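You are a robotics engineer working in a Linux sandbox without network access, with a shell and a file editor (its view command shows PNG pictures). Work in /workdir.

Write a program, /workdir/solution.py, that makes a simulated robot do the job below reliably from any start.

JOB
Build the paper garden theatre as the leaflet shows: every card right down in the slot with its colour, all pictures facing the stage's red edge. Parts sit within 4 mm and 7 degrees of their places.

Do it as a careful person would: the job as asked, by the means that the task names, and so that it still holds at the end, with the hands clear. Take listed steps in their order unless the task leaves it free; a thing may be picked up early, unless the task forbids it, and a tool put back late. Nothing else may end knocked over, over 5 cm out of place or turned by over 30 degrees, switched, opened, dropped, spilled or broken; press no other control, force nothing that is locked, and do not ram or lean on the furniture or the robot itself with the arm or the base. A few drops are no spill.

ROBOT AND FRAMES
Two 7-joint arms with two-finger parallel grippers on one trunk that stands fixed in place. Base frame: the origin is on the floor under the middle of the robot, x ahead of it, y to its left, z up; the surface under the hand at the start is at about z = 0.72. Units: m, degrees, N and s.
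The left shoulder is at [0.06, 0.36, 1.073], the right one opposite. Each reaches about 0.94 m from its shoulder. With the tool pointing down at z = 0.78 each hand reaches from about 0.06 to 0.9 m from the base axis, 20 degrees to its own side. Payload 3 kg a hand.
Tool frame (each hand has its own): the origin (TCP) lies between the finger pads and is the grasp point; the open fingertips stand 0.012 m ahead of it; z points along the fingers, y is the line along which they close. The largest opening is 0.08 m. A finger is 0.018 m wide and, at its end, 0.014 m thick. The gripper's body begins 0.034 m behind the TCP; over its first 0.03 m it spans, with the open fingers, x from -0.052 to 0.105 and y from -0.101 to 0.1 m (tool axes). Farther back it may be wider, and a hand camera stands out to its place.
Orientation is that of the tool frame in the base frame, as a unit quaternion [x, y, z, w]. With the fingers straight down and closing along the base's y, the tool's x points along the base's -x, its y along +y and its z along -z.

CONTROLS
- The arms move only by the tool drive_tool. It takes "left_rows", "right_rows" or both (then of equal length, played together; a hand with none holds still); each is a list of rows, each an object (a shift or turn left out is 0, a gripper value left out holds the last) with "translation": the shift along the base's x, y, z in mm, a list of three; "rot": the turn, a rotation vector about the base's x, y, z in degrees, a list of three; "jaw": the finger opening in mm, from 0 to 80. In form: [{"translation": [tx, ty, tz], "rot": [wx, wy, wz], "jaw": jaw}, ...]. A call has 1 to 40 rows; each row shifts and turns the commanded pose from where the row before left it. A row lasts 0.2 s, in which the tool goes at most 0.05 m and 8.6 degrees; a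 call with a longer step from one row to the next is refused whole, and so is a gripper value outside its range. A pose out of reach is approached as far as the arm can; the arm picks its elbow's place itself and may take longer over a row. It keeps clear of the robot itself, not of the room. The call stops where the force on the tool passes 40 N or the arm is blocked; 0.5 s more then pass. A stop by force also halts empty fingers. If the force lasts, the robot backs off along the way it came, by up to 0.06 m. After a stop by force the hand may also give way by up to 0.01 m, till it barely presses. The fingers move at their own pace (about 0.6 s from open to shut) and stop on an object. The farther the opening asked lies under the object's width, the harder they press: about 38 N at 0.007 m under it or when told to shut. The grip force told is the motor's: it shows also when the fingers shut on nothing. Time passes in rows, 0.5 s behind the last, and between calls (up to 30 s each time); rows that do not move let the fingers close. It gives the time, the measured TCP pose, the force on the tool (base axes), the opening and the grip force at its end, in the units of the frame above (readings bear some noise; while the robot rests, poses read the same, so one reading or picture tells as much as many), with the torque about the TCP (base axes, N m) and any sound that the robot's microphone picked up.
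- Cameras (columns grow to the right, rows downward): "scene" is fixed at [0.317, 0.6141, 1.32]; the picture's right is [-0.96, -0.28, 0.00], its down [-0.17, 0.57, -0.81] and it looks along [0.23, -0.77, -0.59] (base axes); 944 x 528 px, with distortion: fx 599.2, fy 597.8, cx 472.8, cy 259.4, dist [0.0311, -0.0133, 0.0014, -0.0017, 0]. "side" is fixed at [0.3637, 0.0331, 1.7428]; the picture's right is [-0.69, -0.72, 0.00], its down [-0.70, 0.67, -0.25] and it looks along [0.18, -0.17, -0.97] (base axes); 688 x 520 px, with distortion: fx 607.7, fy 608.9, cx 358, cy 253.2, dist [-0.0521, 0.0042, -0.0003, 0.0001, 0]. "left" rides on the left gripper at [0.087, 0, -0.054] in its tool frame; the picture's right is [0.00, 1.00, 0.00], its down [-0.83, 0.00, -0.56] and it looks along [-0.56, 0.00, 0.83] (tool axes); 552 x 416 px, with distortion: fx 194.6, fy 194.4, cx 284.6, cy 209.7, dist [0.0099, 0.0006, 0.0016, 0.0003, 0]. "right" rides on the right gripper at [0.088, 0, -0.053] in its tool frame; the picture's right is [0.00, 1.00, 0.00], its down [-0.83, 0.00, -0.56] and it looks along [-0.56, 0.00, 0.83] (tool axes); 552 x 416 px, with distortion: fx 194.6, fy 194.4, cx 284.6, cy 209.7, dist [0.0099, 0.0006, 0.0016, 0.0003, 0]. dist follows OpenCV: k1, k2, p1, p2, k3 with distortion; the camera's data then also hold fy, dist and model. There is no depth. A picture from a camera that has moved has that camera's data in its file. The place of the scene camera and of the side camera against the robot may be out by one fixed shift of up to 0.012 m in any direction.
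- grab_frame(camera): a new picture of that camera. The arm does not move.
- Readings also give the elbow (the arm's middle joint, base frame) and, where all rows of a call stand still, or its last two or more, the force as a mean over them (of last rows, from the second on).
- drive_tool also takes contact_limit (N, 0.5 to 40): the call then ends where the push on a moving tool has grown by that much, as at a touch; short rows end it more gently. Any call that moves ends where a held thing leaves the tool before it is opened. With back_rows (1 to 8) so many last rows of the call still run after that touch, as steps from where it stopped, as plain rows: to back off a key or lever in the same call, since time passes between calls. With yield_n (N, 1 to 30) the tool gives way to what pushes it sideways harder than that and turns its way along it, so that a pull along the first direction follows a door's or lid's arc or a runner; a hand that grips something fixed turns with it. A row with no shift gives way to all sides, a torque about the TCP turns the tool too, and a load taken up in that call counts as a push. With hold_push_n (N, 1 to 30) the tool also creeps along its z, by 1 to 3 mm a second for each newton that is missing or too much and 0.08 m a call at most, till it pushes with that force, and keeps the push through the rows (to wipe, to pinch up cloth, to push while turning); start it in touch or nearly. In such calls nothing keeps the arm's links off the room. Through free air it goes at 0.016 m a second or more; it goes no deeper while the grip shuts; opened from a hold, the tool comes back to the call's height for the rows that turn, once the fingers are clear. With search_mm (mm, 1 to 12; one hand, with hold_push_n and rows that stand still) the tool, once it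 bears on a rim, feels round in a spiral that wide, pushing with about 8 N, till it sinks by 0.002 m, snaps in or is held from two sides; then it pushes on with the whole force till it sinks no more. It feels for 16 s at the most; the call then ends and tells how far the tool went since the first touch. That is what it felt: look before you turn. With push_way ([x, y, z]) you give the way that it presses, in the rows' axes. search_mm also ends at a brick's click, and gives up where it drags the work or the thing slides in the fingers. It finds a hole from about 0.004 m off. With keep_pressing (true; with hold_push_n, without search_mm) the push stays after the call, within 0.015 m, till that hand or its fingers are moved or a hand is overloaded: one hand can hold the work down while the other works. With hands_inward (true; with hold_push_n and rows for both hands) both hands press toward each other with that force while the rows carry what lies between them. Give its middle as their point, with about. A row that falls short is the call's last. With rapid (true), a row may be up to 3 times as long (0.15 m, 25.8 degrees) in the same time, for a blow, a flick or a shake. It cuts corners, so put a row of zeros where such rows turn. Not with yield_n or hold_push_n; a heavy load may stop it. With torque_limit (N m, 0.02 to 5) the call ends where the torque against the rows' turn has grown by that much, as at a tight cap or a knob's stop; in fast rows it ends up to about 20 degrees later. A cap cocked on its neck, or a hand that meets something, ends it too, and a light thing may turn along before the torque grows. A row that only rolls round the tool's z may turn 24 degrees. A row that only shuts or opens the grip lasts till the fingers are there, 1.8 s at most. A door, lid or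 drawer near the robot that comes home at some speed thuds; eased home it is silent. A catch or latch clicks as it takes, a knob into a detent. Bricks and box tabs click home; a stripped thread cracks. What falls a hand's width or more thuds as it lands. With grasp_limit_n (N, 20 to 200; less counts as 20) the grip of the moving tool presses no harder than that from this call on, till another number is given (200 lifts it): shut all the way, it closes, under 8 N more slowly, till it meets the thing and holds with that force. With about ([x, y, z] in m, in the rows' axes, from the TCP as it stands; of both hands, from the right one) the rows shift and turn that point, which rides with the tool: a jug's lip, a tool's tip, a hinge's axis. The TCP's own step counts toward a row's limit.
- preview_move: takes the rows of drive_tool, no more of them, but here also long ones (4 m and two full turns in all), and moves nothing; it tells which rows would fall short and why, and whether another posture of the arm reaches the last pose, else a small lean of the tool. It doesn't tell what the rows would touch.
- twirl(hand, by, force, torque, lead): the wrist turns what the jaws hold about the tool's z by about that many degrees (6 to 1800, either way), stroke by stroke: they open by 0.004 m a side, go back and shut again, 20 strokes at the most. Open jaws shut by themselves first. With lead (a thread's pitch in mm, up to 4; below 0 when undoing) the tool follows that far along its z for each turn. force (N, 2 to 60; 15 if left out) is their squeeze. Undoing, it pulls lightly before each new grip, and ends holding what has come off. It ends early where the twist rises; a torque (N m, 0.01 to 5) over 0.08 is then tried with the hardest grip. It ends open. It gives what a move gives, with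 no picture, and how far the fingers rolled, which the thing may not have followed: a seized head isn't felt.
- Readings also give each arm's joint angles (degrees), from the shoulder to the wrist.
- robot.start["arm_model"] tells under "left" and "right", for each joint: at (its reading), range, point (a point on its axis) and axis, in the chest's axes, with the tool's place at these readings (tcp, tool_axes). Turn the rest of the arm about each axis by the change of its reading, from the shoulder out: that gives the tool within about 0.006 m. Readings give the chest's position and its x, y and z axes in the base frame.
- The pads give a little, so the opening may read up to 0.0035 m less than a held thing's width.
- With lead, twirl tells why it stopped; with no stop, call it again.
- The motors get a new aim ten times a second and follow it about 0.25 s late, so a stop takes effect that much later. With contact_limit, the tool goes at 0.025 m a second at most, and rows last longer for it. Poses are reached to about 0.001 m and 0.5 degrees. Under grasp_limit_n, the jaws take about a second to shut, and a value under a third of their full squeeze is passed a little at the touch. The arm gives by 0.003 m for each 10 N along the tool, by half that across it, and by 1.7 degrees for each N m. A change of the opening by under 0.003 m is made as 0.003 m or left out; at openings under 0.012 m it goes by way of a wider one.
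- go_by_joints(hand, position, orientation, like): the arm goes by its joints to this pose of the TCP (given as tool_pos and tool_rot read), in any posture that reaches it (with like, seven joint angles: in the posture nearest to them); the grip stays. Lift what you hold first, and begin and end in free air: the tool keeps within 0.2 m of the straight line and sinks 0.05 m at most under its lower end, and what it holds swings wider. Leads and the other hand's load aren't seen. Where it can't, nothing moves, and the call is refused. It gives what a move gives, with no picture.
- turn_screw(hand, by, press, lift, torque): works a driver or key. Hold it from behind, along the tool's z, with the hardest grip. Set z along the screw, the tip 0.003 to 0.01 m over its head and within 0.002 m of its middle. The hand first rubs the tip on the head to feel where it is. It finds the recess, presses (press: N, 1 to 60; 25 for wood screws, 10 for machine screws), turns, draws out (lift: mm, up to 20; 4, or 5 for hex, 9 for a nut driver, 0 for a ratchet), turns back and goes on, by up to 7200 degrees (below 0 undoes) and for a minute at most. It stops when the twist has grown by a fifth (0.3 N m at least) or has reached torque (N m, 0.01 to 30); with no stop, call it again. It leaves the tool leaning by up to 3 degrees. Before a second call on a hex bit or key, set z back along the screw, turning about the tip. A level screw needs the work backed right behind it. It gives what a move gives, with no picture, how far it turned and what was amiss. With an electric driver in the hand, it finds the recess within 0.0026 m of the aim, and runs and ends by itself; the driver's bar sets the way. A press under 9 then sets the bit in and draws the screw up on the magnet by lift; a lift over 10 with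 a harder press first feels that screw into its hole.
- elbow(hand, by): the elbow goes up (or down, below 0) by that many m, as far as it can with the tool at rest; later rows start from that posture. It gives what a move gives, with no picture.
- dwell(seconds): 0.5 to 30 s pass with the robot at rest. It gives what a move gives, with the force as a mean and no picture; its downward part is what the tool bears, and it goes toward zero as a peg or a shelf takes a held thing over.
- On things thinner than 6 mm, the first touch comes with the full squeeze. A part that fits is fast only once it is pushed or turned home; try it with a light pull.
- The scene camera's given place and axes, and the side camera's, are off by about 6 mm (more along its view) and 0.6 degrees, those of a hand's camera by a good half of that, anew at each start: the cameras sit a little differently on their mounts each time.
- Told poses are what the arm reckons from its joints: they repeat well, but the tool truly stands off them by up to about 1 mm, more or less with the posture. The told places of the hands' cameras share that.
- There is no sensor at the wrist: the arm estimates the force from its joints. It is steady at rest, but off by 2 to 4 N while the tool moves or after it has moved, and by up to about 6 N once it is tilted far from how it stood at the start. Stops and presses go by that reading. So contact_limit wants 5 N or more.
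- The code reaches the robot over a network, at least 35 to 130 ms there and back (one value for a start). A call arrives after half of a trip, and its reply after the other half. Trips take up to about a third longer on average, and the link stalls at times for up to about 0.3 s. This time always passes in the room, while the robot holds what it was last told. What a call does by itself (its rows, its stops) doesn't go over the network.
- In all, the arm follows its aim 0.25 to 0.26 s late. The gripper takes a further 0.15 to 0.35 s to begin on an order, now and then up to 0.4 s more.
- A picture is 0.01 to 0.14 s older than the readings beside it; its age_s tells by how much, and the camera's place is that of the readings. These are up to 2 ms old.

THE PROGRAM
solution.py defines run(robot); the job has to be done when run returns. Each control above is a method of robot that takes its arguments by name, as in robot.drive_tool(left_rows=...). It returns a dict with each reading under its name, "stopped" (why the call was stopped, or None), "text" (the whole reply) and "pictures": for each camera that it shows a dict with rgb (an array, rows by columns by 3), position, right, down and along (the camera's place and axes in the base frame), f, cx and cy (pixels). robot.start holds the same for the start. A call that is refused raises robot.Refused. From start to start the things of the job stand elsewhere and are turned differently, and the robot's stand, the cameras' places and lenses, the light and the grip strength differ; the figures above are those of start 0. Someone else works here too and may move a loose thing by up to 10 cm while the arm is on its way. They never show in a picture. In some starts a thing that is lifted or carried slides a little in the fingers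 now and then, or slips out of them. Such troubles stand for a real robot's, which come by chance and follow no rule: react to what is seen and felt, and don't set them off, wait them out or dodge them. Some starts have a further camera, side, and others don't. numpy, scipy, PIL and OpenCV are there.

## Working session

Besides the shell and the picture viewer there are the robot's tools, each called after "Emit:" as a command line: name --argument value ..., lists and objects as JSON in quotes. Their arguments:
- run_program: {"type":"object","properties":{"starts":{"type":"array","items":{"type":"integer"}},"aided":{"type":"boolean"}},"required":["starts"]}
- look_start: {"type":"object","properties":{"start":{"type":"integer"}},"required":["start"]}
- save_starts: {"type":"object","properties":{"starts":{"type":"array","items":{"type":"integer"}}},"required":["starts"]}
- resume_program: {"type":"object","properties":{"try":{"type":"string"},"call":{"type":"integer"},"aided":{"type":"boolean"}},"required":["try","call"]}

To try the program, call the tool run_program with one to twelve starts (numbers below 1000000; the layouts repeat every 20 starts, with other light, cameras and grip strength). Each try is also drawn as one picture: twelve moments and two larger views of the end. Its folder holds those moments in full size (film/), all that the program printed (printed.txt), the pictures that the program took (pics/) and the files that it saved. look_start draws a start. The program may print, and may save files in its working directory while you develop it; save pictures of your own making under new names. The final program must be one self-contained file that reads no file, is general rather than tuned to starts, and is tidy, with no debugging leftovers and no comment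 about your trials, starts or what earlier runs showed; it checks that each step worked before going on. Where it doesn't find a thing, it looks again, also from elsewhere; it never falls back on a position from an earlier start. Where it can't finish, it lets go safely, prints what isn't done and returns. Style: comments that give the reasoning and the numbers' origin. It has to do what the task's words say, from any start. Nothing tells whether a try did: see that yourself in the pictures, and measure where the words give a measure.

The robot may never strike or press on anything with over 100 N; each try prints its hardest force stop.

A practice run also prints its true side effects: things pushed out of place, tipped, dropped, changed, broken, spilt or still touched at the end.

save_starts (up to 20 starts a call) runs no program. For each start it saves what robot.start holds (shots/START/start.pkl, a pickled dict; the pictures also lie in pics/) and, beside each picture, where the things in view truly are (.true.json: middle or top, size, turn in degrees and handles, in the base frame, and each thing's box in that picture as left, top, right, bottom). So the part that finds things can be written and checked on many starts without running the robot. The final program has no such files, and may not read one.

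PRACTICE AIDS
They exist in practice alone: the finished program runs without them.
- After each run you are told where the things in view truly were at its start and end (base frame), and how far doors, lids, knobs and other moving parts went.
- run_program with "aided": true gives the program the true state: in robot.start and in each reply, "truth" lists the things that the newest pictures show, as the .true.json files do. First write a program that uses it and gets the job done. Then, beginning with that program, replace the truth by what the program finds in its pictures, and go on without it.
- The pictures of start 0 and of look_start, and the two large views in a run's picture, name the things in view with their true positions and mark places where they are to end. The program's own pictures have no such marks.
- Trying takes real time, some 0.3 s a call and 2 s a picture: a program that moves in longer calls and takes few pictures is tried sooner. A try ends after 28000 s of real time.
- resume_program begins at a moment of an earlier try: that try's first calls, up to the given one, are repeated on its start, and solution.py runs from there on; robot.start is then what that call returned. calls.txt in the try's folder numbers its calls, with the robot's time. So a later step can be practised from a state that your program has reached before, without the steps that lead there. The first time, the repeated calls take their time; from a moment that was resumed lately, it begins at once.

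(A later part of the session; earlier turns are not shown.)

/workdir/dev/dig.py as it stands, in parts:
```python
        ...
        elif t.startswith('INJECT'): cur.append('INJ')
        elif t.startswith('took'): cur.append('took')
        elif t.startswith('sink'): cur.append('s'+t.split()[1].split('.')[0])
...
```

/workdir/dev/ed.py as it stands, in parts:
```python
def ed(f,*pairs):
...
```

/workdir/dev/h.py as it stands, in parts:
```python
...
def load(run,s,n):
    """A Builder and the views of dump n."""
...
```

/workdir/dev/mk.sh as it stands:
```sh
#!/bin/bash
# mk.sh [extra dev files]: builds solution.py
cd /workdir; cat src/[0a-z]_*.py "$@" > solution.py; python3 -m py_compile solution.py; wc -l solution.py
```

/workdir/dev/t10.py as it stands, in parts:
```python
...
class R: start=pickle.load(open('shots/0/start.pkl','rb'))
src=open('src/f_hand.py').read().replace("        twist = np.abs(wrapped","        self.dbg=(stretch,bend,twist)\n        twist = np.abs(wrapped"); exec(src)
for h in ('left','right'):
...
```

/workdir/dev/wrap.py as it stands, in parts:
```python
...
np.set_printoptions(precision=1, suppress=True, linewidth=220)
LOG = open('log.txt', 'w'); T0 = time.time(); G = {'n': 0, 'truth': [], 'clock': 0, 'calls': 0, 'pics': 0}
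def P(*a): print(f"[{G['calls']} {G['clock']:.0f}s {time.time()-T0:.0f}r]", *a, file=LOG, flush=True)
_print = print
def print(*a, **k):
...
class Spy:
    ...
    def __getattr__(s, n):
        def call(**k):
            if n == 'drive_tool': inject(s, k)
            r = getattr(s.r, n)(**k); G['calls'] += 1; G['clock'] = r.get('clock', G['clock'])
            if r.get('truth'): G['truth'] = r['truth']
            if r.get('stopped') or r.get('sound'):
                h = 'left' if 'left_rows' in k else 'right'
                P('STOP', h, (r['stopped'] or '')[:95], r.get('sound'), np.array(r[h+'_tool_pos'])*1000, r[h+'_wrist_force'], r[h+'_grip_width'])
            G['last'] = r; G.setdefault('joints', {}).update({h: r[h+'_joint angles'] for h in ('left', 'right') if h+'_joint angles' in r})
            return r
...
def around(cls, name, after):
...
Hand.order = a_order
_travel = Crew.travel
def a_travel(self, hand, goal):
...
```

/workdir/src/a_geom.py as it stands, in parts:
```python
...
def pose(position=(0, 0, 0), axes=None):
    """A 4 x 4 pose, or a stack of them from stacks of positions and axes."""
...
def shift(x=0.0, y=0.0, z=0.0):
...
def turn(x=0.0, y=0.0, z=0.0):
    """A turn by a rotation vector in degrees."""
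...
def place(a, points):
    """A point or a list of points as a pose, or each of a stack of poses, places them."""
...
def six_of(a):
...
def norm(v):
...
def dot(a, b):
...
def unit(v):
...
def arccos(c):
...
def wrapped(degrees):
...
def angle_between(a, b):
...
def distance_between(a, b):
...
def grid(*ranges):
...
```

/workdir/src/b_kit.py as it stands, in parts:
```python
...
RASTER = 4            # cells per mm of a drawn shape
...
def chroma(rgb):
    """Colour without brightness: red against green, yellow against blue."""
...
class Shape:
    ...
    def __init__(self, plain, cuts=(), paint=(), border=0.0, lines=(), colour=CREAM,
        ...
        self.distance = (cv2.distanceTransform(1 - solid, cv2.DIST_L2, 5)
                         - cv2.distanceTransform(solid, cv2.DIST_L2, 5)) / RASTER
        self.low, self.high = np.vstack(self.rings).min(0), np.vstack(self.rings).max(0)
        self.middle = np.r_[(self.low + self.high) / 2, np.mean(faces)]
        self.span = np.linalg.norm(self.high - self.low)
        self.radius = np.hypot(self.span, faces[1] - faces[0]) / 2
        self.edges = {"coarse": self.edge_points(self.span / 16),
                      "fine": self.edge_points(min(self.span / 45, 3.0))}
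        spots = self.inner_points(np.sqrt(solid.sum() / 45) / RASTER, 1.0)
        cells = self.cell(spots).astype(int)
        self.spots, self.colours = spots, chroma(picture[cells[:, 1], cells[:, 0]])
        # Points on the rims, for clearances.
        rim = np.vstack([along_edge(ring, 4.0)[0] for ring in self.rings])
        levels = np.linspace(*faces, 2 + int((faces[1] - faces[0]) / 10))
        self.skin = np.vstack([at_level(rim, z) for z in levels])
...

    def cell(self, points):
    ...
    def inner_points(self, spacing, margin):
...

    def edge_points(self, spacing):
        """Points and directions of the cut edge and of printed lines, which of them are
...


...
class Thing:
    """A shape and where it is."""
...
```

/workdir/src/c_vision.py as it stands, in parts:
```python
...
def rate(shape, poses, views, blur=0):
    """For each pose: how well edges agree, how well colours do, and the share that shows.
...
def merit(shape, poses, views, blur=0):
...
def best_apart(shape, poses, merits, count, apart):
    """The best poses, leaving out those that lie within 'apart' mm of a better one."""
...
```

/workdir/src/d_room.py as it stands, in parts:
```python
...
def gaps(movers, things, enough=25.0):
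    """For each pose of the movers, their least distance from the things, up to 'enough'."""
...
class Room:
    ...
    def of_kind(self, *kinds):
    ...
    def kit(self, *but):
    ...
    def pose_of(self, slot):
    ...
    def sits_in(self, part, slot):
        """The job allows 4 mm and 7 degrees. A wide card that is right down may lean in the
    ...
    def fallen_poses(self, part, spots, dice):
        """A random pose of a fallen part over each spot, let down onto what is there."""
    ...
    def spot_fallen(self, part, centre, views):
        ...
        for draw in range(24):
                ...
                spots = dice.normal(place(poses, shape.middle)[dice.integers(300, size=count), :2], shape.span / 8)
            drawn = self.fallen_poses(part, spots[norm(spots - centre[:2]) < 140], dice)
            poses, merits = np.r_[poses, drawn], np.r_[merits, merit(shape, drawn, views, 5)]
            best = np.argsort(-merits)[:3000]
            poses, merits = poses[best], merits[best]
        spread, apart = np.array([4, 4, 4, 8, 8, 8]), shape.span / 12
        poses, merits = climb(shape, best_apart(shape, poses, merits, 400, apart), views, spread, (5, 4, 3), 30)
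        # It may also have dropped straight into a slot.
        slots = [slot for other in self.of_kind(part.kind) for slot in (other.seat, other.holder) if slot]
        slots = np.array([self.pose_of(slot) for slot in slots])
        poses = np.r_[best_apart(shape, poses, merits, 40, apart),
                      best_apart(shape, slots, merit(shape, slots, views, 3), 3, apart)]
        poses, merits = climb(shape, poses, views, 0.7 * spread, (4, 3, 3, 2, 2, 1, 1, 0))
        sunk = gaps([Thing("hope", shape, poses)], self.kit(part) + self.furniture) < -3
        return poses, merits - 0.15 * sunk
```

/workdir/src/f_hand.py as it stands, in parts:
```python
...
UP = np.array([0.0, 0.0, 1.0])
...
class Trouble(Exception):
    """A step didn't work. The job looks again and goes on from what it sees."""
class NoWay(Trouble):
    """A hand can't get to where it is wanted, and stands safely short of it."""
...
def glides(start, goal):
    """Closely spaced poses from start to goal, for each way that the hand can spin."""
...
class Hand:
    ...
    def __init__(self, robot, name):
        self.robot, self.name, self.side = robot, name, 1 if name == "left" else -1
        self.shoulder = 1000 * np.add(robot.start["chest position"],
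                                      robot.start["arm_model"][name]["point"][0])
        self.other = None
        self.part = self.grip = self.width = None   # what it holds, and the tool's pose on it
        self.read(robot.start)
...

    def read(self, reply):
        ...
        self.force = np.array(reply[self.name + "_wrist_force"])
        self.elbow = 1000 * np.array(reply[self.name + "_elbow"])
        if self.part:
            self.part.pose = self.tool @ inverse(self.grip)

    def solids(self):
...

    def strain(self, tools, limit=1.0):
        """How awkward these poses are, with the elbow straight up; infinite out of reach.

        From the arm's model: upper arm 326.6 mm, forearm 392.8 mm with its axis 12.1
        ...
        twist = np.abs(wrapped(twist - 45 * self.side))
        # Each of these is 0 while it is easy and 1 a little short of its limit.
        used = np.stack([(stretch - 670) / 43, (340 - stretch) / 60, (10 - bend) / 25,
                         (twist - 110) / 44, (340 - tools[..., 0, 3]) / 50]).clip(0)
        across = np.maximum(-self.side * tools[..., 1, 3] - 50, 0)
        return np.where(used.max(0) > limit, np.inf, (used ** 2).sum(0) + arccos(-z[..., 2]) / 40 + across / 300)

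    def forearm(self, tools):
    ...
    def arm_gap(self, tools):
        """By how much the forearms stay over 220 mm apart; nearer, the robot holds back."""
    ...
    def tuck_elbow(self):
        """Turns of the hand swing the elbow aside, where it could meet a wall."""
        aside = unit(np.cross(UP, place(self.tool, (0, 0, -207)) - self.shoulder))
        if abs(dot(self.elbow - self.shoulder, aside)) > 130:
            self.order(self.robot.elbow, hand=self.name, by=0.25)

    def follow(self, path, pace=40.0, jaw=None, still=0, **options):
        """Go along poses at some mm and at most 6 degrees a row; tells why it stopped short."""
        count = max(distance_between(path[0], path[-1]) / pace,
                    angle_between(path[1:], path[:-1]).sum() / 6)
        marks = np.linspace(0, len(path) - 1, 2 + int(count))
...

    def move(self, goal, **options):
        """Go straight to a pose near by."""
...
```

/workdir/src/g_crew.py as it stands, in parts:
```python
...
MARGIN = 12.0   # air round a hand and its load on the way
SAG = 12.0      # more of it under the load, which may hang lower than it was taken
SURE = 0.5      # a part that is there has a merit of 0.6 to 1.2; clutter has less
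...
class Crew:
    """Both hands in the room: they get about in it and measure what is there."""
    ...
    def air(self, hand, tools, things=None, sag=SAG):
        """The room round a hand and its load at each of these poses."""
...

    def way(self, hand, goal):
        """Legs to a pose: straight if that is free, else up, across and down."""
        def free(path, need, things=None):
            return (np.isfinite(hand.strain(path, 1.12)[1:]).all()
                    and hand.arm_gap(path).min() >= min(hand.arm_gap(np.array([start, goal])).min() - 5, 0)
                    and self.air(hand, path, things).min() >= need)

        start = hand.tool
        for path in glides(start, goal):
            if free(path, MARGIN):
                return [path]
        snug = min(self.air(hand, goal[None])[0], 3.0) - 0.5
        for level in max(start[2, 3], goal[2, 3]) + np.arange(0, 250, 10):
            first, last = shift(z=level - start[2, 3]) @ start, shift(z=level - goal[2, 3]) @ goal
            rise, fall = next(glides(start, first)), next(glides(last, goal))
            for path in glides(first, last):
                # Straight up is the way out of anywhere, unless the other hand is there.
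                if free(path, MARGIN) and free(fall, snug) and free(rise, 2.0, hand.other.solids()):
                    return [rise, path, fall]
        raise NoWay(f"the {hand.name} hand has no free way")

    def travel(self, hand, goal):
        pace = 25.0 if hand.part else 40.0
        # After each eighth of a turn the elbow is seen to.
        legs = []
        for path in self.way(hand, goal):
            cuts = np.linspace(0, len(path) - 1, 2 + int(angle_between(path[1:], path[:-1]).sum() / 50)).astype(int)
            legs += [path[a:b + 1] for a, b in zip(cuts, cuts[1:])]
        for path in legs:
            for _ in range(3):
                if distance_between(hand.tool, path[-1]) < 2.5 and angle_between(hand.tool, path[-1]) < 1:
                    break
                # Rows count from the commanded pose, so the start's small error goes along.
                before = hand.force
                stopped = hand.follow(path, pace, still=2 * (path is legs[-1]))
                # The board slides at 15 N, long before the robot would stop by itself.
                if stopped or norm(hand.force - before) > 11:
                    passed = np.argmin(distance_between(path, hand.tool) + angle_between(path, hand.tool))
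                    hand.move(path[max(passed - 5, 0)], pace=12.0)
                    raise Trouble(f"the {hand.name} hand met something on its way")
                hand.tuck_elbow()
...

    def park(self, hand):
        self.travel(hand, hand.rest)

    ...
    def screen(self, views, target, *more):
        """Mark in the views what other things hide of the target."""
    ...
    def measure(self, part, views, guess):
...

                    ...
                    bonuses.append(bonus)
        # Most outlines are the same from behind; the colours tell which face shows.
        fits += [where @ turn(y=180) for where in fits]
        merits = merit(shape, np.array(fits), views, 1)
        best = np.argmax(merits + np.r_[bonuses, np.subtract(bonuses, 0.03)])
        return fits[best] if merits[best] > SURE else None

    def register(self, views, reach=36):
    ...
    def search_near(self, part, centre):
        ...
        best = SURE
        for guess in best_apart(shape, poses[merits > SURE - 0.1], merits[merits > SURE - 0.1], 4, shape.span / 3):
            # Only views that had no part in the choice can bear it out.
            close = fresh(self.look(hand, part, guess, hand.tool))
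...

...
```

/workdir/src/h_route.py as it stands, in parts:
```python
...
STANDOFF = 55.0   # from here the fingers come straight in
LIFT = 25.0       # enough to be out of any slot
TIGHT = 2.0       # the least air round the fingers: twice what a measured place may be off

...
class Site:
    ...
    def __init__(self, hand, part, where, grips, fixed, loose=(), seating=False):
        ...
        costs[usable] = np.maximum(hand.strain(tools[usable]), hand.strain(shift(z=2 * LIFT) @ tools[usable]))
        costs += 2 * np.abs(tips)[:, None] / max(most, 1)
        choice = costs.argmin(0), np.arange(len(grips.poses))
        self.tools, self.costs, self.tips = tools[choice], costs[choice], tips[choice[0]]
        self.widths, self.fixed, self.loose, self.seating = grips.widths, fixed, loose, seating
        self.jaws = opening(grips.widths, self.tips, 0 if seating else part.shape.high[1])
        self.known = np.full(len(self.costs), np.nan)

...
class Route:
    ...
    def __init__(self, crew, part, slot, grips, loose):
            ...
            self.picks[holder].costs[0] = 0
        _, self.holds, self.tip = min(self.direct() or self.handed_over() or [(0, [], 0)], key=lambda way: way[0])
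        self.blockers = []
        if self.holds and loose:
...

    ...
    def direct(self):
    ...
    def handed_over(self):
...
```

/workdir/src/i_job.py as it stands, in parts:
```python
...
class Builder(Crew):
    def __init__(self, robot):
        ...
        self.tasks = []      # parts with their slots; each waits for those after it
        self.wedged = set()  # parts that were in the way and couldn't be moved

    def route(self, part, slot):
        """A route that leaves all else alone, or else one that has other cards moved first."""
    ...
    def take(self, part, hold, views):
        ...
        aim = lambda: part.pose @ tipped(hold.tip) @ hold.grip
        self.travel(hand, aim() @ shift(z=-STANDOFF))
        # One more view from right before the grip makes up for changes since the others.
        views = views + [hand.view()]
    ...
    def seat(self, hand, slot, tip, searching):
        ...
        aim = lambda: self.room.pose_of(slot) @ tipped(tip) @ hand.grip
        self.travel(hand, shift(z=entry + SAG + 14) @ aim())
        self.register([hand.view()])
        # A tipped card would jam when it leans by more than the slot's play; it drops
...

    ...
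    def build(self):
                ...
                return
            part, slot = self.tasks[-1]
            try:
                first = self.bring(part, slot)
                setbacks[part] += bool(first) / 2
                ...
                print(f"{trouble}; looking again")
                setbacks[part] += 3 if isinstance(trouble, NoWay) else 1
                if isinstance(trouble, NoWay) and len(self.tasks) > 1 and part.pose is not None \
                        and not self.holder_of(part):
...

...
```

```bash
cd /workdir; cat > /tmp/e.py <<'EOF'
exec(open('dev/ed.py').read())
ed('f_hand.py',
'''        self.shoulder = 1000 * np.add(robot.start["chest position"],
                                      robot.start["arm_model"][name]["point"][0])
        self.other = None
''','''        self.model = robot.start["arm_model"][name]
        self.chest = pose(1000 * np.array(robot.start["chest position"]), np.transpose(robot.start["chest axes"]))
        self.shoulder = place(self.chest, 1000 * np.array(self.model["point"][0]))
        self.other = None
        self.failures = []                          # poses at which a step went wrong
''',
'''        self.elbow = 1000 * np.array(reply[self.name + "_elbow"])
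''','''        self.elbow = 1000 * np.array(reply[self.name + "_elbow"])
        self.joints = np.array(reply[self.name + "_joint angles"])
''',
'''    def strain(self, tools, limit=1.0):
        """How awkward these poses are, with the elbow straight up; infinite out of reach.
''','''    def usage(self, tools):
        """How near these poses are to the arm's limits with the elbow straight up: 0 while
        it is easy, and 1 a little short of a limit.
''',
'''        # Each of these is 0 while it is easy and 1 a little short of its limit.
        used = np.stack([(stretch - 670) / 43, (340 - stretch) / 60, (10 - bend) / 25,
                         (twist - 110) / 44, (340 - tools[..., 0, 3]) / 50]).clip(0)
        across = np.maximum(-self.side * tools[..., 1, 3] - 50, 0)
        return np.where(used.max(0) > limit, np.inf, (used ** 2).sum(0) + arccos(-z[..., 2]) / 40 + across / 300)
''','''        return np.stack([(10 - bend) / 25, (stretch - 670) / 43, (340 - stretch) / 60,
                         (twist - 110) / 44, (340 - tools[..., 0, 3]) / 50], -1).clip(0)

    def strain(self, tools):
        """How awkward these poses are; infinite out of reach. A straight wrist counts
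        most, since it may flip over."""
        used, across = self.usage(tools), np.maximum(-self.side * tools[..., 1, 3] - 50, 0)
        costs = used ** 2 @ (4, 1, 1, 1, 1) + arccos(-tools[..., 2, 2]) / 40 + across / 300
        return np.where(used.max(-1) > 1, np.inf, costs)

    def unwinding(self):
        """The tool's way as the joints go back to an easy posture, high up. The wrist is
        bent well before it turns back, so that the robot has to follow that turn."""
        joints, easy = self.joints.copy(), np.array([10 * self.side, -25, 0, 145, 0, 55, 0])
        if abs(joints[0]) > 90:   # the same arm, with the shoulder's joints half a turn round
            joints[:3] = wrapped(joints[:3] * (1, -1, 1) + (180, 0, 180))
        bent = np.where([1, 1, 1, 1, 0, 1, 0], easy, joints)
        changes = np.r_[np.linspace(joints, bent, 60), np.linspace(bent, easy, 60)] - self.model["at"]
        path = self.chest
        for point, axis, change in zip(1000 * np.array(self.model["point"]), self.model["axis"], changes.T):
            path = path @ pose(point) @ turn(*np.outer(axis, change)) @ pose(-point)
        return path @ pose(1000 * np.array(self.model["tcp"]), np.transpose(self.model["tool_axes"]))
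''',
'''        """Turns of the hand swing the elbow aside, where it could meet a wall."""
        aside = unit(np.cross(UP, place(self.tool, (0, 0, -207)) - self.shoulder))
        if abs(dot(self.elbow - self.shoulder, aside)) > 130:
''','''        """Turns of the hand swing the elbow aside, where it could meet a wall. Raising
        it would flip a wrist that is nearly straight, so then it gets more leeway."""
        aside = unit(np.cross(UP, place(self.tool, (0, 0, -207)) - self.shoulder))
        if abs(dot(self.elbow - self.shoulder, aside)) > (210 if self.usage(self.tool)[0] else 130):
''',
'''        count = max(distance_between(path[0], path[-1]) / pace,
''','''        count = max(distance_between(path[1:], path[:-1]).sum() / pace,
''')
s=open('src/g_crew.py').read()
a=s.index('    def way(self, hand, goal):'); b=s.index('    def park(self, hand):')
s=s[:a]+'''    def way(self, hand, goal):
        """Legs to a pose: straight if that is free, else up, across and down, and if need
        be by way of the open space over the board's front."""
        def free(path, need, things=None):
            return (hand.usage(path).max() < limit and hand.arm_gap(path).min() >= min(apart - 5, 0)
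                    and self.air(hand, path, things).min() >= need)

        def across(first, last):
            return [path for path in itertools.islice((p for p in glides(first, last) if free(p, MARGIN)), 1)]

        start = hand.tool
        limit, apart = max(1.12, hand.usage(start).max() + 0.05), hand.arm_gap(np.array([start, goal])).min()
        snug = min(self.air(hand, goal[None])[0], 3.0) - 0.5
        rises, falls, tried = [start[None]], [goal[None]], None
        for level in min(start[2, 3], goal[2, 3]) + np.arange(0, 400, 10):
            rise = next(glides(start, shift(z=level - start[2, 3]) @ start))
            fall = next(glides(shift(z=level - goal[2, 3]) @ goal, goal))
            # Straight up is the way out of anywhere, unless the other hand is there.
            if level > start[2, 3] and free(rise, 2.0, hand.other.solids()):
                rises.append(rise)
            if level > goal[2, 3] and free(fall, snug):
                falls.append(fall)
            if tried != len(rises) + len(falls):
                tried, middle = len(rises) + len(falls), across(rises[-1][-1], falls[-1][0])
                if middle:
                    return [rises[-1], *middle, falls[-1]]
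        spots = place(self.room.stage.pose if self.room.stage.pose is not None else hand.rest,
                      grid([-130, -230], hand.side * np.array([0, 150, 300]), [180, 260]))
        for spot, like in itertools.product(spots, (start, goal)):
            via = pose(spot, like[:3, :3])
            there = next(([rise, *path] for rise in rises[::-4] for path in [across(rise[-1], via)] if path), None)
            onward = there and next(([*path, fall] for fall in falls[::-4] for path in [across(via, fall[0])] if path), None)
            if onward:
                return there + onward
        raise NoWay(f"the {hand.name} hand has no free way")

    def glide(self, hand, path, **options):
        """Follow a path through the air, and back off if something is met."""
        before = hand.force
        stopped = hand.follow(path, 25.0 if hand.part else 40.0, **options)
        # The board slides at 15 N, long before the robot would stop by itself.
        if stopped or norm(hand.force - before) > 11:
            passed = np.argmin(distance_between(path, hand.tool) + angle_between(path, hand.tool))
            hand.move(path[max(passed - 5, 0)], pace=12.0)
            raise Trouble(f"the {hand.name} hand met something on its way")

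    def go(self, hand, goal):
        """Go the free way to a pose; tells whether the arm got there."""
        legs = []
        for path in self.way(hand, goal):
            # After each eighth of a turn the elbow is seen to.
            cuts = np.linspace(0, len(path) - 1, 2 + int(angle_between(path[1:], path[:-1]).sum() / 50)).astype(int)
            legs += [path[a:b + 1] for a, b in zip(cuts, cuts[1:]) if b > a]
        for path in legs:
            for _ in range(3):
                if distance_between(hand.tool, path[-1]) < 2.5 and angle_between(hand.tool, path[-1]) < 1:
                    break
                # Rows count from the commanded pose, so the start's small error goes along.
                self.glide(hand, path, still=2 * (path is legs[-1]))
                hand.tuck_elbow()
                path = next(glides(hand.tool, path[-1]))
            else:
                return False
        return True

    def unwind(self, hand):
        """Bring the arm back to an easy posture, from as high up as that needs."""
        for _ in range(4):
            path = hand.unwinding()
            if self.air(hand, path).min() >= MARGIN:
                for first in range(0, len(path) - 1, 20):
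                    self.glide(hand, path[first:first + 21])
                return True
            rise = next(glides(hand.tool, shift(z=35) @ hand.tool))
            if self.air(hand, rise, hand.other.solids()).min() < 2:
                break
            self.glide(hand, rise)
        return False

    def travel(self, hand, goal):
        arrived = self.go(hand, goal)
        # A wrist that has flipped over has little way left, even if it got there.
        flipped = abs(hand.joints[4]) > 110 and hand.joints[5] < 15
        if (flipped or not arrived) and self.unwind(hand):
            arrived = self.go(hand, goal)
        if not arrived:
            raise NoWay(f"the {hand.name} hand doesn't get there")

'''+s[b:]
open('src/g_crew.py','w').write(s)
ed('g_crew.py',
'''        # Most outlines are the same from behind; the colours tell which face shows.
        fits += [where @ turn(y=180) for where in fits]
        merits = merit(shape, np.array(fits), views, 1)
        best = np.argmax(merits + np.r_[bonuses, np.subtract(bonuses, 0.03)])
        return fits[best] if merits[best] > SURE else None
''','''        where = fits[np.argmax(merit(shape, np.array(fits), views, 1) + bonuses)]
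        # Most outlines are the same from behind; the painted patches tell which face shows.
        ways = where @ turn(y=[0, 180])
        where = ways[np.argmax(np.add(*rate(shape.painted(), ways, views, 1)[:2]) - (0, 0.2))]
        return where if merit(shape, where[None], views, 1)[0] > SURE else None
''',
'''        for guess in best_apart(shape, poses[merits > SURE - 0.1], merits[merits > SURE - 0.1], 4, shape.span / 3):
''','''        for guess in best_apart(shape, poses[merits > 0.35], merits[merits > 0.35], 4, shape.span / 3):
''')
ed('b_kit.py',
'''        spots = self.inner_points(np.sqrt(solid.sum() / 45) / RASTER, 1.0)
        cells = self.cell(spots).astype(int)
        self.spots, self.colours = spots, chroma(picture[cells[:, 1], cells[:, 0]])
''','''        self.picture = picture
        self.spots = self.inner_points(np.sqrt(solid.sum() / 45) / RASTER, 1.0)
        self.colours = self.colours_at(self.spots)
''',
'''    def edge_points(self, spacing):''','''    def colours_at(self, points):
        cells = self.cell(points).astype(int)
        return chroma(self.picture[cells[:, 1], cells[:, 0]])

    def painted(self):
        """The same shape, with its colours taken only where its two faces differ."""
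        spots, shape = self.inner_points(self.span / 40, 1.0), copy.copy(self)
        spots = spots[norm(self.colours_at(spots) - self.back) > 0.25]
        if len(spots):
            shape.spots, shape.colours = spots, self.colours_at(spots)
        return shape

    def edge_points(self, spacing):''')
ed('d_room.py',
'''            drawn = self.fallen_poses(part, spots[norm(spots - centre[:2]) < 140], dice)
''','''            drawn = self.fallen_poses(part, spots[norm(spots - centre[:2]) < 140], dice)
            # A figure is too small to come to rest on the tops of the wide cards.
            if part.kind == "figure":
                drawn = drawn[place(drawn, shape.middle)[:, 2] < self.stage.pose[2, 3] + 65]
''',
'''        sunk = gaps([Thing("hope", shape, poses)], self.kit(part) + self.furniture) < -3
        return poses, merits - 0.15 * sunk
''','''        # Only a slot lets it sink into anything.
        sunk = gaps([Thing("hope", shape, poses)], self.kit(part) + self.furniture) < -3
        return poses, merits - 0.15 * (sunk & (distance_between(poses[:, None], slots).min(1) > 4))
''',
'''        slots = [slot for other in self.of_kind(part.kind) for slot in (other.seat, other.holder) if slot]
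        slots = np.array([self.pose_of(slot) for slot in slots])
''','''        slots = np.array([self.pose_of(slot) for other in self.of_kind(part.kind)
                          for slot in (other.seat, other.holder)
                          if slot and not any(self.sits_in(tenant, slot) for tenant in self.of_kind(part.kind))])
''')
ed('h_route.py',
'''        costs += 2 * np.abs(tips)[:, None] / max(most, 1)
''','''        costs += 2 * np.abs(tips)[:, None] / max(most, 1)
        # What has failed is tried in another way next time.
        for failure in hand.failures:
            costs += 1.5 * ((distance_between(tools, failure) < 12) & (angle_between(tools, failure) < 15))
''',
'''        _, self.holds, self.tip = min(self.direct() or self.handed_over() or [(0, [], 0)], key=lambda way: way[0])
''','''        ways = self.direct()
        if all(cost > AWKWARD for cost, _, _ in ways):
            ways += [(max(cost, AWKWARD), *way) for cost, *way in sorted(self.handed_over(), key=lambda way: way[0])]
        _, self.holds, self.tip = min(ways or [(0, [], 0)], key=lambda way: way[0])
''',
'''TIGHT = 2.0 ''','''AWKWARD = 6.0     # a direct way that costs more may be worse than a hand-over
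TIGHT = 2.0 ''')
ed('i_job.py',
'''        self.wedged = set()  # parts that were in the way and couldn't be moved
''','''        self.wedged = set()  # parts that were in the way and couldn't be moved
        self.attempt = None  # the hand and its pose for the grip or the setting at hand
''',
'''        self.travel(hand, aim() @ shift(z=-STANDOFF))
        # One more''','''        self.attempt = hand, aim()
        self.travel(hand, aim() @ shift(z=-STANDOFF))
        # One more''',
'''        self.travel(hand, shift(z=entry + SAG + 14) @ aim())
''','''        self.attempt = hand, aim()
        self.travel(hand, shift(z=entry + SAG + 14) @ aim())
''',
'''            part, slot = self.tasks[-1]
            try:
''','''            (part, slot), self.attempt = self.tasks[-1], None
            try:
''',
'''                setbacks[part] += 3 if isinstance(trouble, NoWay) else 1
''','''                setbacks[part] += 2 if isinstance(trouble, NoWay) else 1
                if self.attempt and part.pose is not None:
                    self.attempt[0].failures += [self.attempt[1]] * (2 if isinstance(trouble, NoWay) else 1)
''')
ed('dev/wrap.py',"""            G['last'] = r;""","""            if n in ('drive_tool', 'elbow'):
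                for h in ('left', 'right'):
                    if h+'_rows' in k or k.get('hand') == h: _print(G['calls'], n[0], h[0], *np.round(1000*np.array(r[h+'_tool_pos'])), *r[h+'_tool_rot'], *r[h+'_joint angles'], *r[h+'_wrist_force'], file=JLOG, flush=True)
            G['last'] = r;""","LOG = open('log.txt', 'w');","LOG = open('log.txt', 'w'); JLOG = open('joints.txt', 'w');",
"_travel = Crew.travel","around(Crew, 'unwind', lambda self, out, hand: P('UNWIND', hand.name, out, hand.joints))\n_travel = Crew.travel")
ed('dev/dig.py',"        elif t.startswith('took')","        elif t.startswith('UNWIND'): cur.append(f'@{c}UNW'+t.split()[2][0]); bad=True\n        elif t.startswith('took')")
EOF
python3 /tmp/e.py; dev/mk.sh dev/wrap.py; cat > /tmp/t.py <<'EOF'
exec(open('dev/h.py').read())
for s in (118,103):
  for f in sorted(glob.glob(f'runs/019_start{s}/m*_travel.pkl'))[:2]:
    n=int(f.split('/m')[1][:3]); B,views,part,D=load(19,s,n)
    for h,t,j in zip(B.hands,D['tools'],D['jaws']): h.tool,h.jaw=t,j
    h=next(h for h in B.hands if h.name==D['hand']); h.part=next((p for p in B.room.parts if p.name==D['held']),None); h.grip=D['grip']; t=time.time()
    try: print(s,n,[p[-1][:3,3].round().tolist() for p in B.way(h,D['goal'])],round(time.time()-t,1))
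    except Trouble as e: print(s,n,e,time.time()-t)
h.joints=np.array([142.3, 33.7, -158.2, 149.2, 13.5, 63.4, -25.3]); print(six_of(h.unwinding()[[0,30,60,119]]))
for r,s,n in ((19,101,106),(19,101,109),(19,101,102),(17,9,82),(19,100,44),(19,100,47),(19,100,39)):
    B,views,part,D=load(r,s,n); w=D['out'] if D['out'] is not None else D['guess']
    if (r,s,n)==(17,9,82): w=pickle.load(open('dev/cases.pkl','rb'))[r,s,n]
    print(r,s,n,part.name,np.array(rate(part.shape.painted(),w@turn(y=[0,180]),B.screen(views,part),1)[:2]).round(2).tolist())
EOF
python3 /tmp/t.py
```

```text
2102 solution.py
118 74 [[784.0, 176.0, 991.0], [759.0, -24.0, 971.0], [759.0, -24.0, 880.0]] 0.6
118 78 [[635.0, 0.0, 979.0], [760.0, -24.0, 969.0], [760.0, -24.0, 879.0]] 0.4
103 62 [[811.0, -118.0, 817.0], [420.0, -450.0, 1070.0], [420.0, -450.0, 1070.0]] 0.0
[[ 420.1  -449.77 1069.85   -0.22 -179.88   -0.32]
 [ 452.14 -426.75 1078.63   -6.95  174.71    7.87]
 [ 480.95 -405.76 1078.23  -12.01  170.83   14.01]
 [ 474.49 -432.84 1075.39   15.21  174.35   -0.66]]
19 101 106 sign [[0.7799999713897705, 0.7099999785423279], [-0.05000000074505806, 0.4699999988079071]]
19 101 109 sign [[0.7599999904632568, 0.7300000190734863], [0.5699999928474426, -0.2199999988079071]]
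19 101 102 sign [[0.6200000047683716, 0.5099999904632568], [0.4099999964237213, -0.09000000357627869]]
17 9 82 pink arch [[0.8399999737739563, 0.8199999928474426], [0.4099999964237213, 0.23999999463558197]]
19 100 44 daisy [[0.5899999737739563, 0.4099999964237213], [0.18000000715255737, -0.009999999776482582]]
19 100 47 daisy [[0.6399999856948853, 0.41999998688697815], [0.30000001192092896, 0.14000000059604645]]
19 100 39 daisy [[0.49000000953674316, 0.3799999952316284], [0.25999999046325684, -0.18000000715255737]]
```

```bash
cd /workdir; sed -i 's/\[:2\]) - (0, 0.2))\]/[:2]) - (0, 0.1))]/' src/g_crew.py; grep -n "(0, 0.1)" src/g_crew.py; dev/mk.sh dev/wrap.py
```

```text
217:        where = ways[np.argmax(np.add(*rate(shape.painted(), ways, views, 1)[:2]) - (0, 0.1))]
2102 solution.py
```

Emit:
run_program --starts '[107,118,108,113,116,112]' --aided true

```text
start 107: the program ran to its end; ended at 1240 s after 714 calls; force stops 0; side effects: none; picture: runs/023_start107/film.png
truly, at the start (base frame, m): card rose middle [0.415, -0.26, 0.756], turned -90.0 degrees; card tulip middle [0.415, -0.328, 0.757], turned -90.0 degrees; card daisy middle [0.415, -0.396, 0.757], turned -90.0 degrees; card lupin middle [0.415, -0.464, 0.758], turned -90.0 degrees; card toadstool middle [0.49, -0.26, 0.75], turned -90.0 degrees; card bird middle [0.49, -0.328, 0.753], turned -90.0 degrees; card butterfly middle [0.49, -0.396, 0.756], turned -90.0 degrees; card watering can middle [0.49, -0.464, 0.747], turned -90.0 degrees; card clipped tree middle [0.565, -0.26, 0.758], turned -90.0 degrees; card gate middle [0.565, -0.328, 0.749], turned -90.0 degrees; card backdrop middle [0.642, 0.08, 0.782], turned -90.0 degrees; card arch middle [0.468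, 0.08, 0.782], turned -90.0 degrees; card arch middle [0.584, 0.08, 0.782], turned -90.0 degrees; card arch middle [0.41, 0.08, 0.782], turned -90.0 degrees; card arch middle [0.526, 0.08, 0.782], turned -90.0 degrees; card comb middle [0.53, 0.195, 0.742], turned 0.0 degrees
truly, at the end (base frame, m): card rose middle [0.514, -0.161, 0.76], turned -90.0 degrees; card tulip middle [0.545, -0.156, 0.761], turned -90.0 degrees; card daisy middle [0.545, -0.084, 0.761], turned -90.0 degrees; card lupin middle [0.575, -0.093, 0.762], turned -90.0 degrees; card toadstool middle [0.481, -0.075, 0.754], turned -90.0 degrees; card bird middle [0.605, -0.137, 0.757], turned -90.0 degrees; card butterfly middle [0.574, -0.146, 0.76], turned -90.0 degrees; card watering can middle [0.482, -0.171, 0.751], turned -90.0 degrees; card clipped tree middle [0.605, -0.104, 0.762], turned -90.0 degrees; card gate middle [0.514, -0.12, 0.753], turned -90.0 degrees; card backdrop middle [0.62, -0.12, 0.786], turned -90.0 degrees; card arch middle [0.589, -0.12, 0.786], turned -90.0 degrees; card arch middle [0.559, -0.12, 0.786], turned -90.0 degrees; card arch middle [0.529, -0.12, 0.786], turned -90.0 degrees; card arch middle [0.499, -0.12, 0.786], turned -90.0 degrees; card comb middle [0.559, -0.176, 0.839], turned 0.0 degrees
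the left hand has no free way; looking again
the purple arch is 1.1 mm and 180.0 degrees off; looking again
The theatre is built.

start 118: the program ran to its end; ended at 1065 s after 643 calls; force stops 0; side effects: none; picture: runs/023_start118/film.png
truly, at the start (base frame, m): card rose middle [0.615, -0.21, 0.756], turned -90.0 degrees; card tulip middle [0.615, -0.278, 0.757], turned -90.0 degrees; card daisy middle [0.615, -0.346, 0.757], turned -90.0 degrees; card lupin middle [0.615, -0.414, 0.758], turned -90.0 degrees; card toadstool middle [0.69, -0.21, 0.75], turned -90.0 degrees; card bird middle [0.69, -0.278, 0.753], turned -90.0 degrees; card butterfly middle [0.69, -0.346, 0.756], turned -90.0 degrees; card watering can middle [0.69, -0.414, 0.747], turned -90.0 degrees; card clipped tree middle [0.765, -0.21, 0.758], turned -90.0 degrees; card gate middle [0.765, -0.278, 0.749], turned -90.0 degrees; card backdrop middle [0.842, 0.13, 0.782], turned -90.0 degrees; card arch middle [0.668, 0.13, 0.782], turned -90.0 degrees; card arch middle [0.784, 0.13, 0.782], turned -90.0 degrees; card arch middle [0.61, 0.13, 0.782], turned -90.0 degrees; card arch middle [0.726, 0.13, 0.782], turned -90.0 degrees; card comb middle [0.73, 0.245, 0.742], turned 0.0 degrees
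truly, at the end (base frame, m): card rose middle [0.714, -0.111, 0.76], turned -90.0 degrees; card tulip middle [0.744, -0.106, 0.761], turned -90.0 degrees; card daisy middle [0.744, -0.034, 0.761], turned -90.0 degrees; card lupin middle [0.774, -0.043, 0.762], turned -90.0 degrees; card toadstool middle [0.682, -0.025, 0.754], turned -90.0 degrees; card bird middle [0.804, -0.087, 0.757], turned -90.0 degrees; card butterfly middle [0.774, -0.096, 0.76], turned -90.0 degrees; card watering can middle [0.682, -0.121, 0.751], turned -90.0 degrees; card clipped tree middle [0.804, -0.055, 0.762], turned -90.0 degrees; card gate middle [0.714, -0.071, 0.753], turned -90.0 degrees; card backdrop middle [0.657, -0.052, 0.76], turned -86.0 degrees; card arch middle [0.668, 0.13, 0.782], turned -90.0 degrees; card arch middle [0.784, 0.13, 0.782], turned -90.0 degrees; card arch middle [0.61, 0.13, 0.782], turned -90.0 degrees; card arch middle [0.726, 0.13, 0.782], turned -90.0 degrees; card comb middle [0.73, 0.245, 0.742], turned 0.0 degrees
the tree doesn't go into its slot; looking again
the gate slipped out of the right hand; looking again
the backdrop slipped out of the left hand; looking again
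there is no way to get the backdrop from where it is into its slot; looking again
there is no way to get the backdrop from where it is into its slot; looking again
there is no way to get the backdrop from where it is into its slot; looking again
there is no way to get the backdrop from where it is into its slot; looking again
there is no way to get the backdrop from where it is into its slot; looking again
there is no way to get the backdrop from where it is into its slot; looking again
Not done: backdrop, green arch, yellow arch, purple arch, pink arch, right comb, left comb, sign

start 108: the program ran to its end; ended at 1084 s after 625 calls; force stops 1, the hardest at 40 N; side effects: none; picture: runs/023_start108/film.png
truly, at the start (base frame, m): card rose middle [0.415, -0.31, 0.756], turned -90.0 degrees; card tulip middle [0.415, -0.378, 0.757], turned -90.0 degrees; card daisy middle [0.415, -0.446, 0.757], turned -90.0 degrees; card lupin middle [0.415, -0.514, 0.758], turned -90.0 degrees; card toadstool middle [0.49, -0.31, 0.75], turned -90.0 degrees; card bird middle [0.49, -0.378, 0.753], turned -90.0 degrees; card butterfly middle [0.49, -0.446, 0.756], turned -90.0 degrees; card watering can middle [0.49, -0.514, 0.747], turned -90.0 degrees; card clipped tree middle [0.565, -0.31, 0.758], turned -90.0 degrees; card gate middle [0.565, -0.378, 0.749], turned -90.0 degrees; card backdrop middle [0.642, 0.03, 0.782], turned -90.0 degrees; card arch middle [0.468, 0.03, 0.782], turned -90.0 degrees; card arch middle [0.584, 0.03, 0.782], turned -90.0 degrees; card arch middle [0.41, 0.03, 0.782], turned -90.0 degrees; card arch middle [0.526, 0.03, 0.782], turned -90.0 degrees; card comb middle [0.53, 0.145, 0.742], turned 0.0 degrees
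truly, at the end (base frame, m): card rose middle [0.565, -0.311, 0.756], turned -90.0 degrees; card tulip middle [0.545, -0.207, 0.761], turned -90.0 degrees; card daisy middle [0.486, -0.35, 0.727], turned -97.0 degrees; card lupin middle [0.575, -0.143, 0.762], turned -90.0 degrees; card toadstool middle [0.432, -0.169, 0.75], turned -30.0 degrees; card bird middle [0.605, -0.187, 0.757], turned -90.0 degrees; card butterfly middle [0.575, -0.197, 0.76], turned -90.0 degrees; card watering can middle [0.49, -0.514, 0.747], turned -90.0 degrees; card clipped tree middle [0.606, -0.154, 0.762], turned -90.0 degrees; card gate middle [0.565, -0.378, 0.749], turned -90.0 degrees; card backdrop middle [0.642, 0.03, 0.782], turned -90.0 degrees; card arch middle [0.468, 0.03, 0.782], turned -90.0 degrees; card arch middle [0.584, 0.03, 0.782], turned -90.0 degrees; card arch middle [0.41, 0.03, 0.782], turned -90.0 degrees; card arch middle [0.526, 0.03, 0.782], turned -90.0 degrees; card comb middle [0.53, 0.145, 0.742], turned 0.0 degrees
the daisy slipped out of the right hand; looking again
the stage is not where it was; looking again
the toadstool slipped out of the right hand; looking again
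the stage is not where it was; looking again
the stage is not where it was; looking again
the toadstool slipped out of the right hand; looking again
the stage is not where it was; looking again
the left hand finds no place to look from; looking again
the left hand finds no place to look from; looking again
the left hand finds no place to look from; looking again
Not done: daisy, watering can, toadstool, rose, gate, backdrop, green arch, yellow arch, purple arch, pink arch, right comb, left comb, sign

start 113: the program ran to its end; ended at 1194 s after 727 calls; force stops 0; side effects: none; picture: runs/023_start113/film.png
truly, at the start (base frame, m): card rose middle [0.615, -0.16, 0.756], turned -90.0 degrees; card tulip middle [0.615, -0.228, 0.757], turned -90.0 degrees; card daisy middle [0.615, -0.296, 0.757], turned -90.0 degrees; card lupin middle [0.615, -0.364, 0.758], turned -90.0 degrees; card toadstool middle [0.69, -0.16, 0.75], turned -90.0 degrees; card bird middle [0.69, -0.228, 0.753], turned -90.0 degrees; card butterfly middle [0.69, -0.296, 0.756], turned -90.0 degrees; card watering can middle [0.69, -0.364, 0.747], turned -90.0 degrees; card clipped tree middle [0.765, -0.16, 0.758], turned -90.0 degrees; card gate middle [0.765, -0.228, 0.749], turned -90.0 degrees; card backdrop middle [0.842, 0.18, 0.782], turned -90.0 degrees; card arch middle [0.668, 0.18, 0.782], turned -90.0 degrees; card arch middle [0.784, 0.18, 0.782], turned -90.0 degrees; card arch middle [0.61, 0.18, 0.782], turned -90.0 degrees; card arch middle [0.726, 0.18, 0.782], turned -90.0 degrees; card comb middle [0.73, 0.295, 0.742], turned 0.0 degrees
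truly, at the end (base frame, m): card rose middle [0.715, -0.062, 0.76], turned -90.0 degrees; card tulip middle [0.745, -0.057, 0.761], turned -90.0 degrees; card daisy middle [0.745, 0.015, 0.761], turned -90.0 degrees; card lupin middle [0.775, 0.007, 0.762], turned -90.0 degrees; card toadstool middle [0.682, 0.024, 0.754], turned -90.0 degrees; card bird middle [0.805, -0.037, 0.757], turned -90.0 degrees; card butterfly middle [0.775, -0.047, 0.76], turned -90.0 degrees; card watering can middle [0.682, -0.071, 0.751], turned -90.0 degrees; card clipped tree middle [0.805, -0.004, 0.762], turned -89.0 degrees; card gate middle [0.715, -0.021, 0.753], turned -90.0 degrees; card backdrop middle [0.82, -0.02, 0.786], turned -90.0 degrees; card arch middle [0.79, -0.021, 0.786], turned -90.0 degrees; card arch middle [0.76, -0.021, 0.786], turned -90.0 degrees; card arch middle [0.73, -0.021, 0.786], turned -90.0 degrees; card arch middle [0.7, -0.021, 0.786], turned -90.0 degrees; card comb middle [0.761, -0.077, 0.839], turned 0.0 degrees
The theatre is built.

start 116: the program ran to its end; ended at 1302 s after 769 calls; force stops 0; side effects: none; picture: runs/023_start116/film.png
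truly, at the start (base frame, m): card rose middle [0.415, -0.31, 0.756], turned -90.0 degrees; card tulip middle [0.415, -0.378, 0.757], turned -90.0 degrees; card daisy middle [0.415, -0.446, 0.757], turned -90.0 degrees; card lupin middle [0.415, -0.514, 0.758], turned -90.0 degrees; card toadstool middle [0.49, -0.31, 0.75], turned -90.0 degrees; card bird middle [0.49, -0.378, 0.753], turned -90.0 degrees; card butterfly middle [0.49, -0.446, 0.756], turned -90.0 degrees; card watering can middle [0.49, -0.514, 0.747], turned -90.0 degrees; card clipped tree middle [0.565, -0.31, 0.758], turned -90.0 degrees; card gate middle [0.565, -0.378, 0.749], turned -90.0 degrees; card backdrop middle [0.642, 0.03, 0.782], turned -90.0 degrees; card arch middle [0.468, 0.03, 0.782], turned -90.0 degrees; card arch middle [0.584, 0.03, 0.782], turned -90.0 degrees; card arch middle [0.41, 0.03, 0.782], turned -90.0 degrees; card arch middle [0.526, 0.03, 0.782], turned -90.0 degrees; card comb middle [0.53, 0.145, 0.742], turned 0.0 degrees
truly, at the end (base frame, m): card rose middle [0.514, -0.212, 0.76], turned -90.0 degrees; card tulip middle [0.544, -0.207, 0.761], turned -90.0 degrees; card daisy middle [0.544, -0.134, 0.761], turned -90.0 degrees; card lupin middle [0.574, -0.143, 0.762], turned -90.0 degrees; card toadstool middle [0.481, -0.125, 0.754], turned -90.0 degrees; card bird middle [0.604, -0.188, 0.757], turned -90.0 degrees; card butterfly middle [0.574, -0.197, 0.76], turned -90.0 degrees; card watering can middle [0.481, -0.221, 0.751], turned -90.0 degrees; card clipped tree middle [0.604, -0.154, 0.762], turned -90.0 degrees; card gate middle [0.514, -0.17, 0.753], turned -90.0 degrees; card backdrop middle [0.619, -0.17, 0.786], turned -90.0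 degrees; card arch middle [0.589, -0.17, 0.786], turned -90.0 degrees; card arch middle [0.559, -0.17, 0.786], turned -90.0 degrees; card arch middle [0.529, -0.17, 0.786], turned -90.0 degrees; card arch middle [0.499, -0.17, 0.786], turned -90.0 degrees; card comb middle [0.559, -0.226, 0.839], turned 0.0 degrees
the toadstool slipped out of the right hand; looking again
the left hand has no free way; looking again
the purple arch is 0.7 mm and 180.0 degrees off; looking again
The theatre is built.

start 112: the program ran to its end; ended at 1146 s after 719 calls; force stops 0; side effects: none; picture: runs/023_start112/film.png
truly, at the start (base frame, m): card rose middle [0.465, -0.16, 0.756], turned -90.0 degrees; card tulip middle [0.465, -0.228, 0.757], turned -90.0 degrees; card daisy middle [0.465, -0.296, 0.757], turned -90.0 degrees; card lupin middle [0.465, -0.364, 0.758], turned -90.0 degrees; card toadstool middle [0.54, -0.16, 0.75], turned -90.0 degrees; card bird middle [0.54, -0.228, 0.753], turned -90.0 degrees; card butterfly middle [0.54, -0.296, 0.756], turned -90.0 degrees; card watering can middle [0.54, -0.364, 0.747], turned -90.0 degrees; card clipped tree middle [0.615, -0.16, 0.758], turned -90.0 degrees; card gate middle [0.615, -0.228, 0.749], turned -90.0 degrees; card backdrop middle [0.692, 0.18, 0.782], turned -90.0 degrees; card arch middle [0.518, 0.18, 0.782], turned -90.0 degrees; card arch middle [0.634, 0.18, 0.782], turned -90.0 degrees; card arch middle [0.46, 0.18, 0.782], turned -90.0 degrees; card arch middle [0.576, 0.18, 0.782], turned -90.0 degrees; card comb middle [0.58, 0.295, 0.742], turned 0.0 degrees
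truly, at the end (base frame, m): card rose middle [0.565, -0.062, 0.76], turned -90.0 degrees; card tulip middle [0.595, -0.057, 0.761], turned -90.0 degrees; card daisy middle [0.595, 0.016, 0.761], turned -90.0 degrees; card lupin middle [0.625, 0.006, 0.762], turned -90.0 degrees; card toadstool middle [0.532, 0.024, 0.754], turned -90.0 degrees; card bird middle [0.655, -0.037, 0.757], turned -90.0 degrees; card butterfly middle [0.625, -0.047, 0.76], turned -90.0 degrees; card watering can middle [0.532, -0.071, 0.751], turned -90.0 degrees; card clipped tree middle [0.655, -0.004, 0.762], turned -90.0 degrees; card gate middle [0.565, -0.021, 0.753], turned -90.0 degrees; card backdrop middle [0.67, -0.02, 0.786], turned -90.0 degrees; card arch middle [0.64, -0.02, 0.786], turned -90.0 degrees; card arch middle [0.61, -0.02, 0.786], turned -90.0 degrees; card arch middle [0.58, -0.021, 0.786], turned -90.0 degrees; card arch middle [0.55, -0.021, 0.786], turned -90.0 degrees; card comb middle [0.61, -0.076, 0.839], turned 0.0 degrees
the purple arch is 0.9 mm and 180.0 degrees off; looking again
The theatre is built.
```

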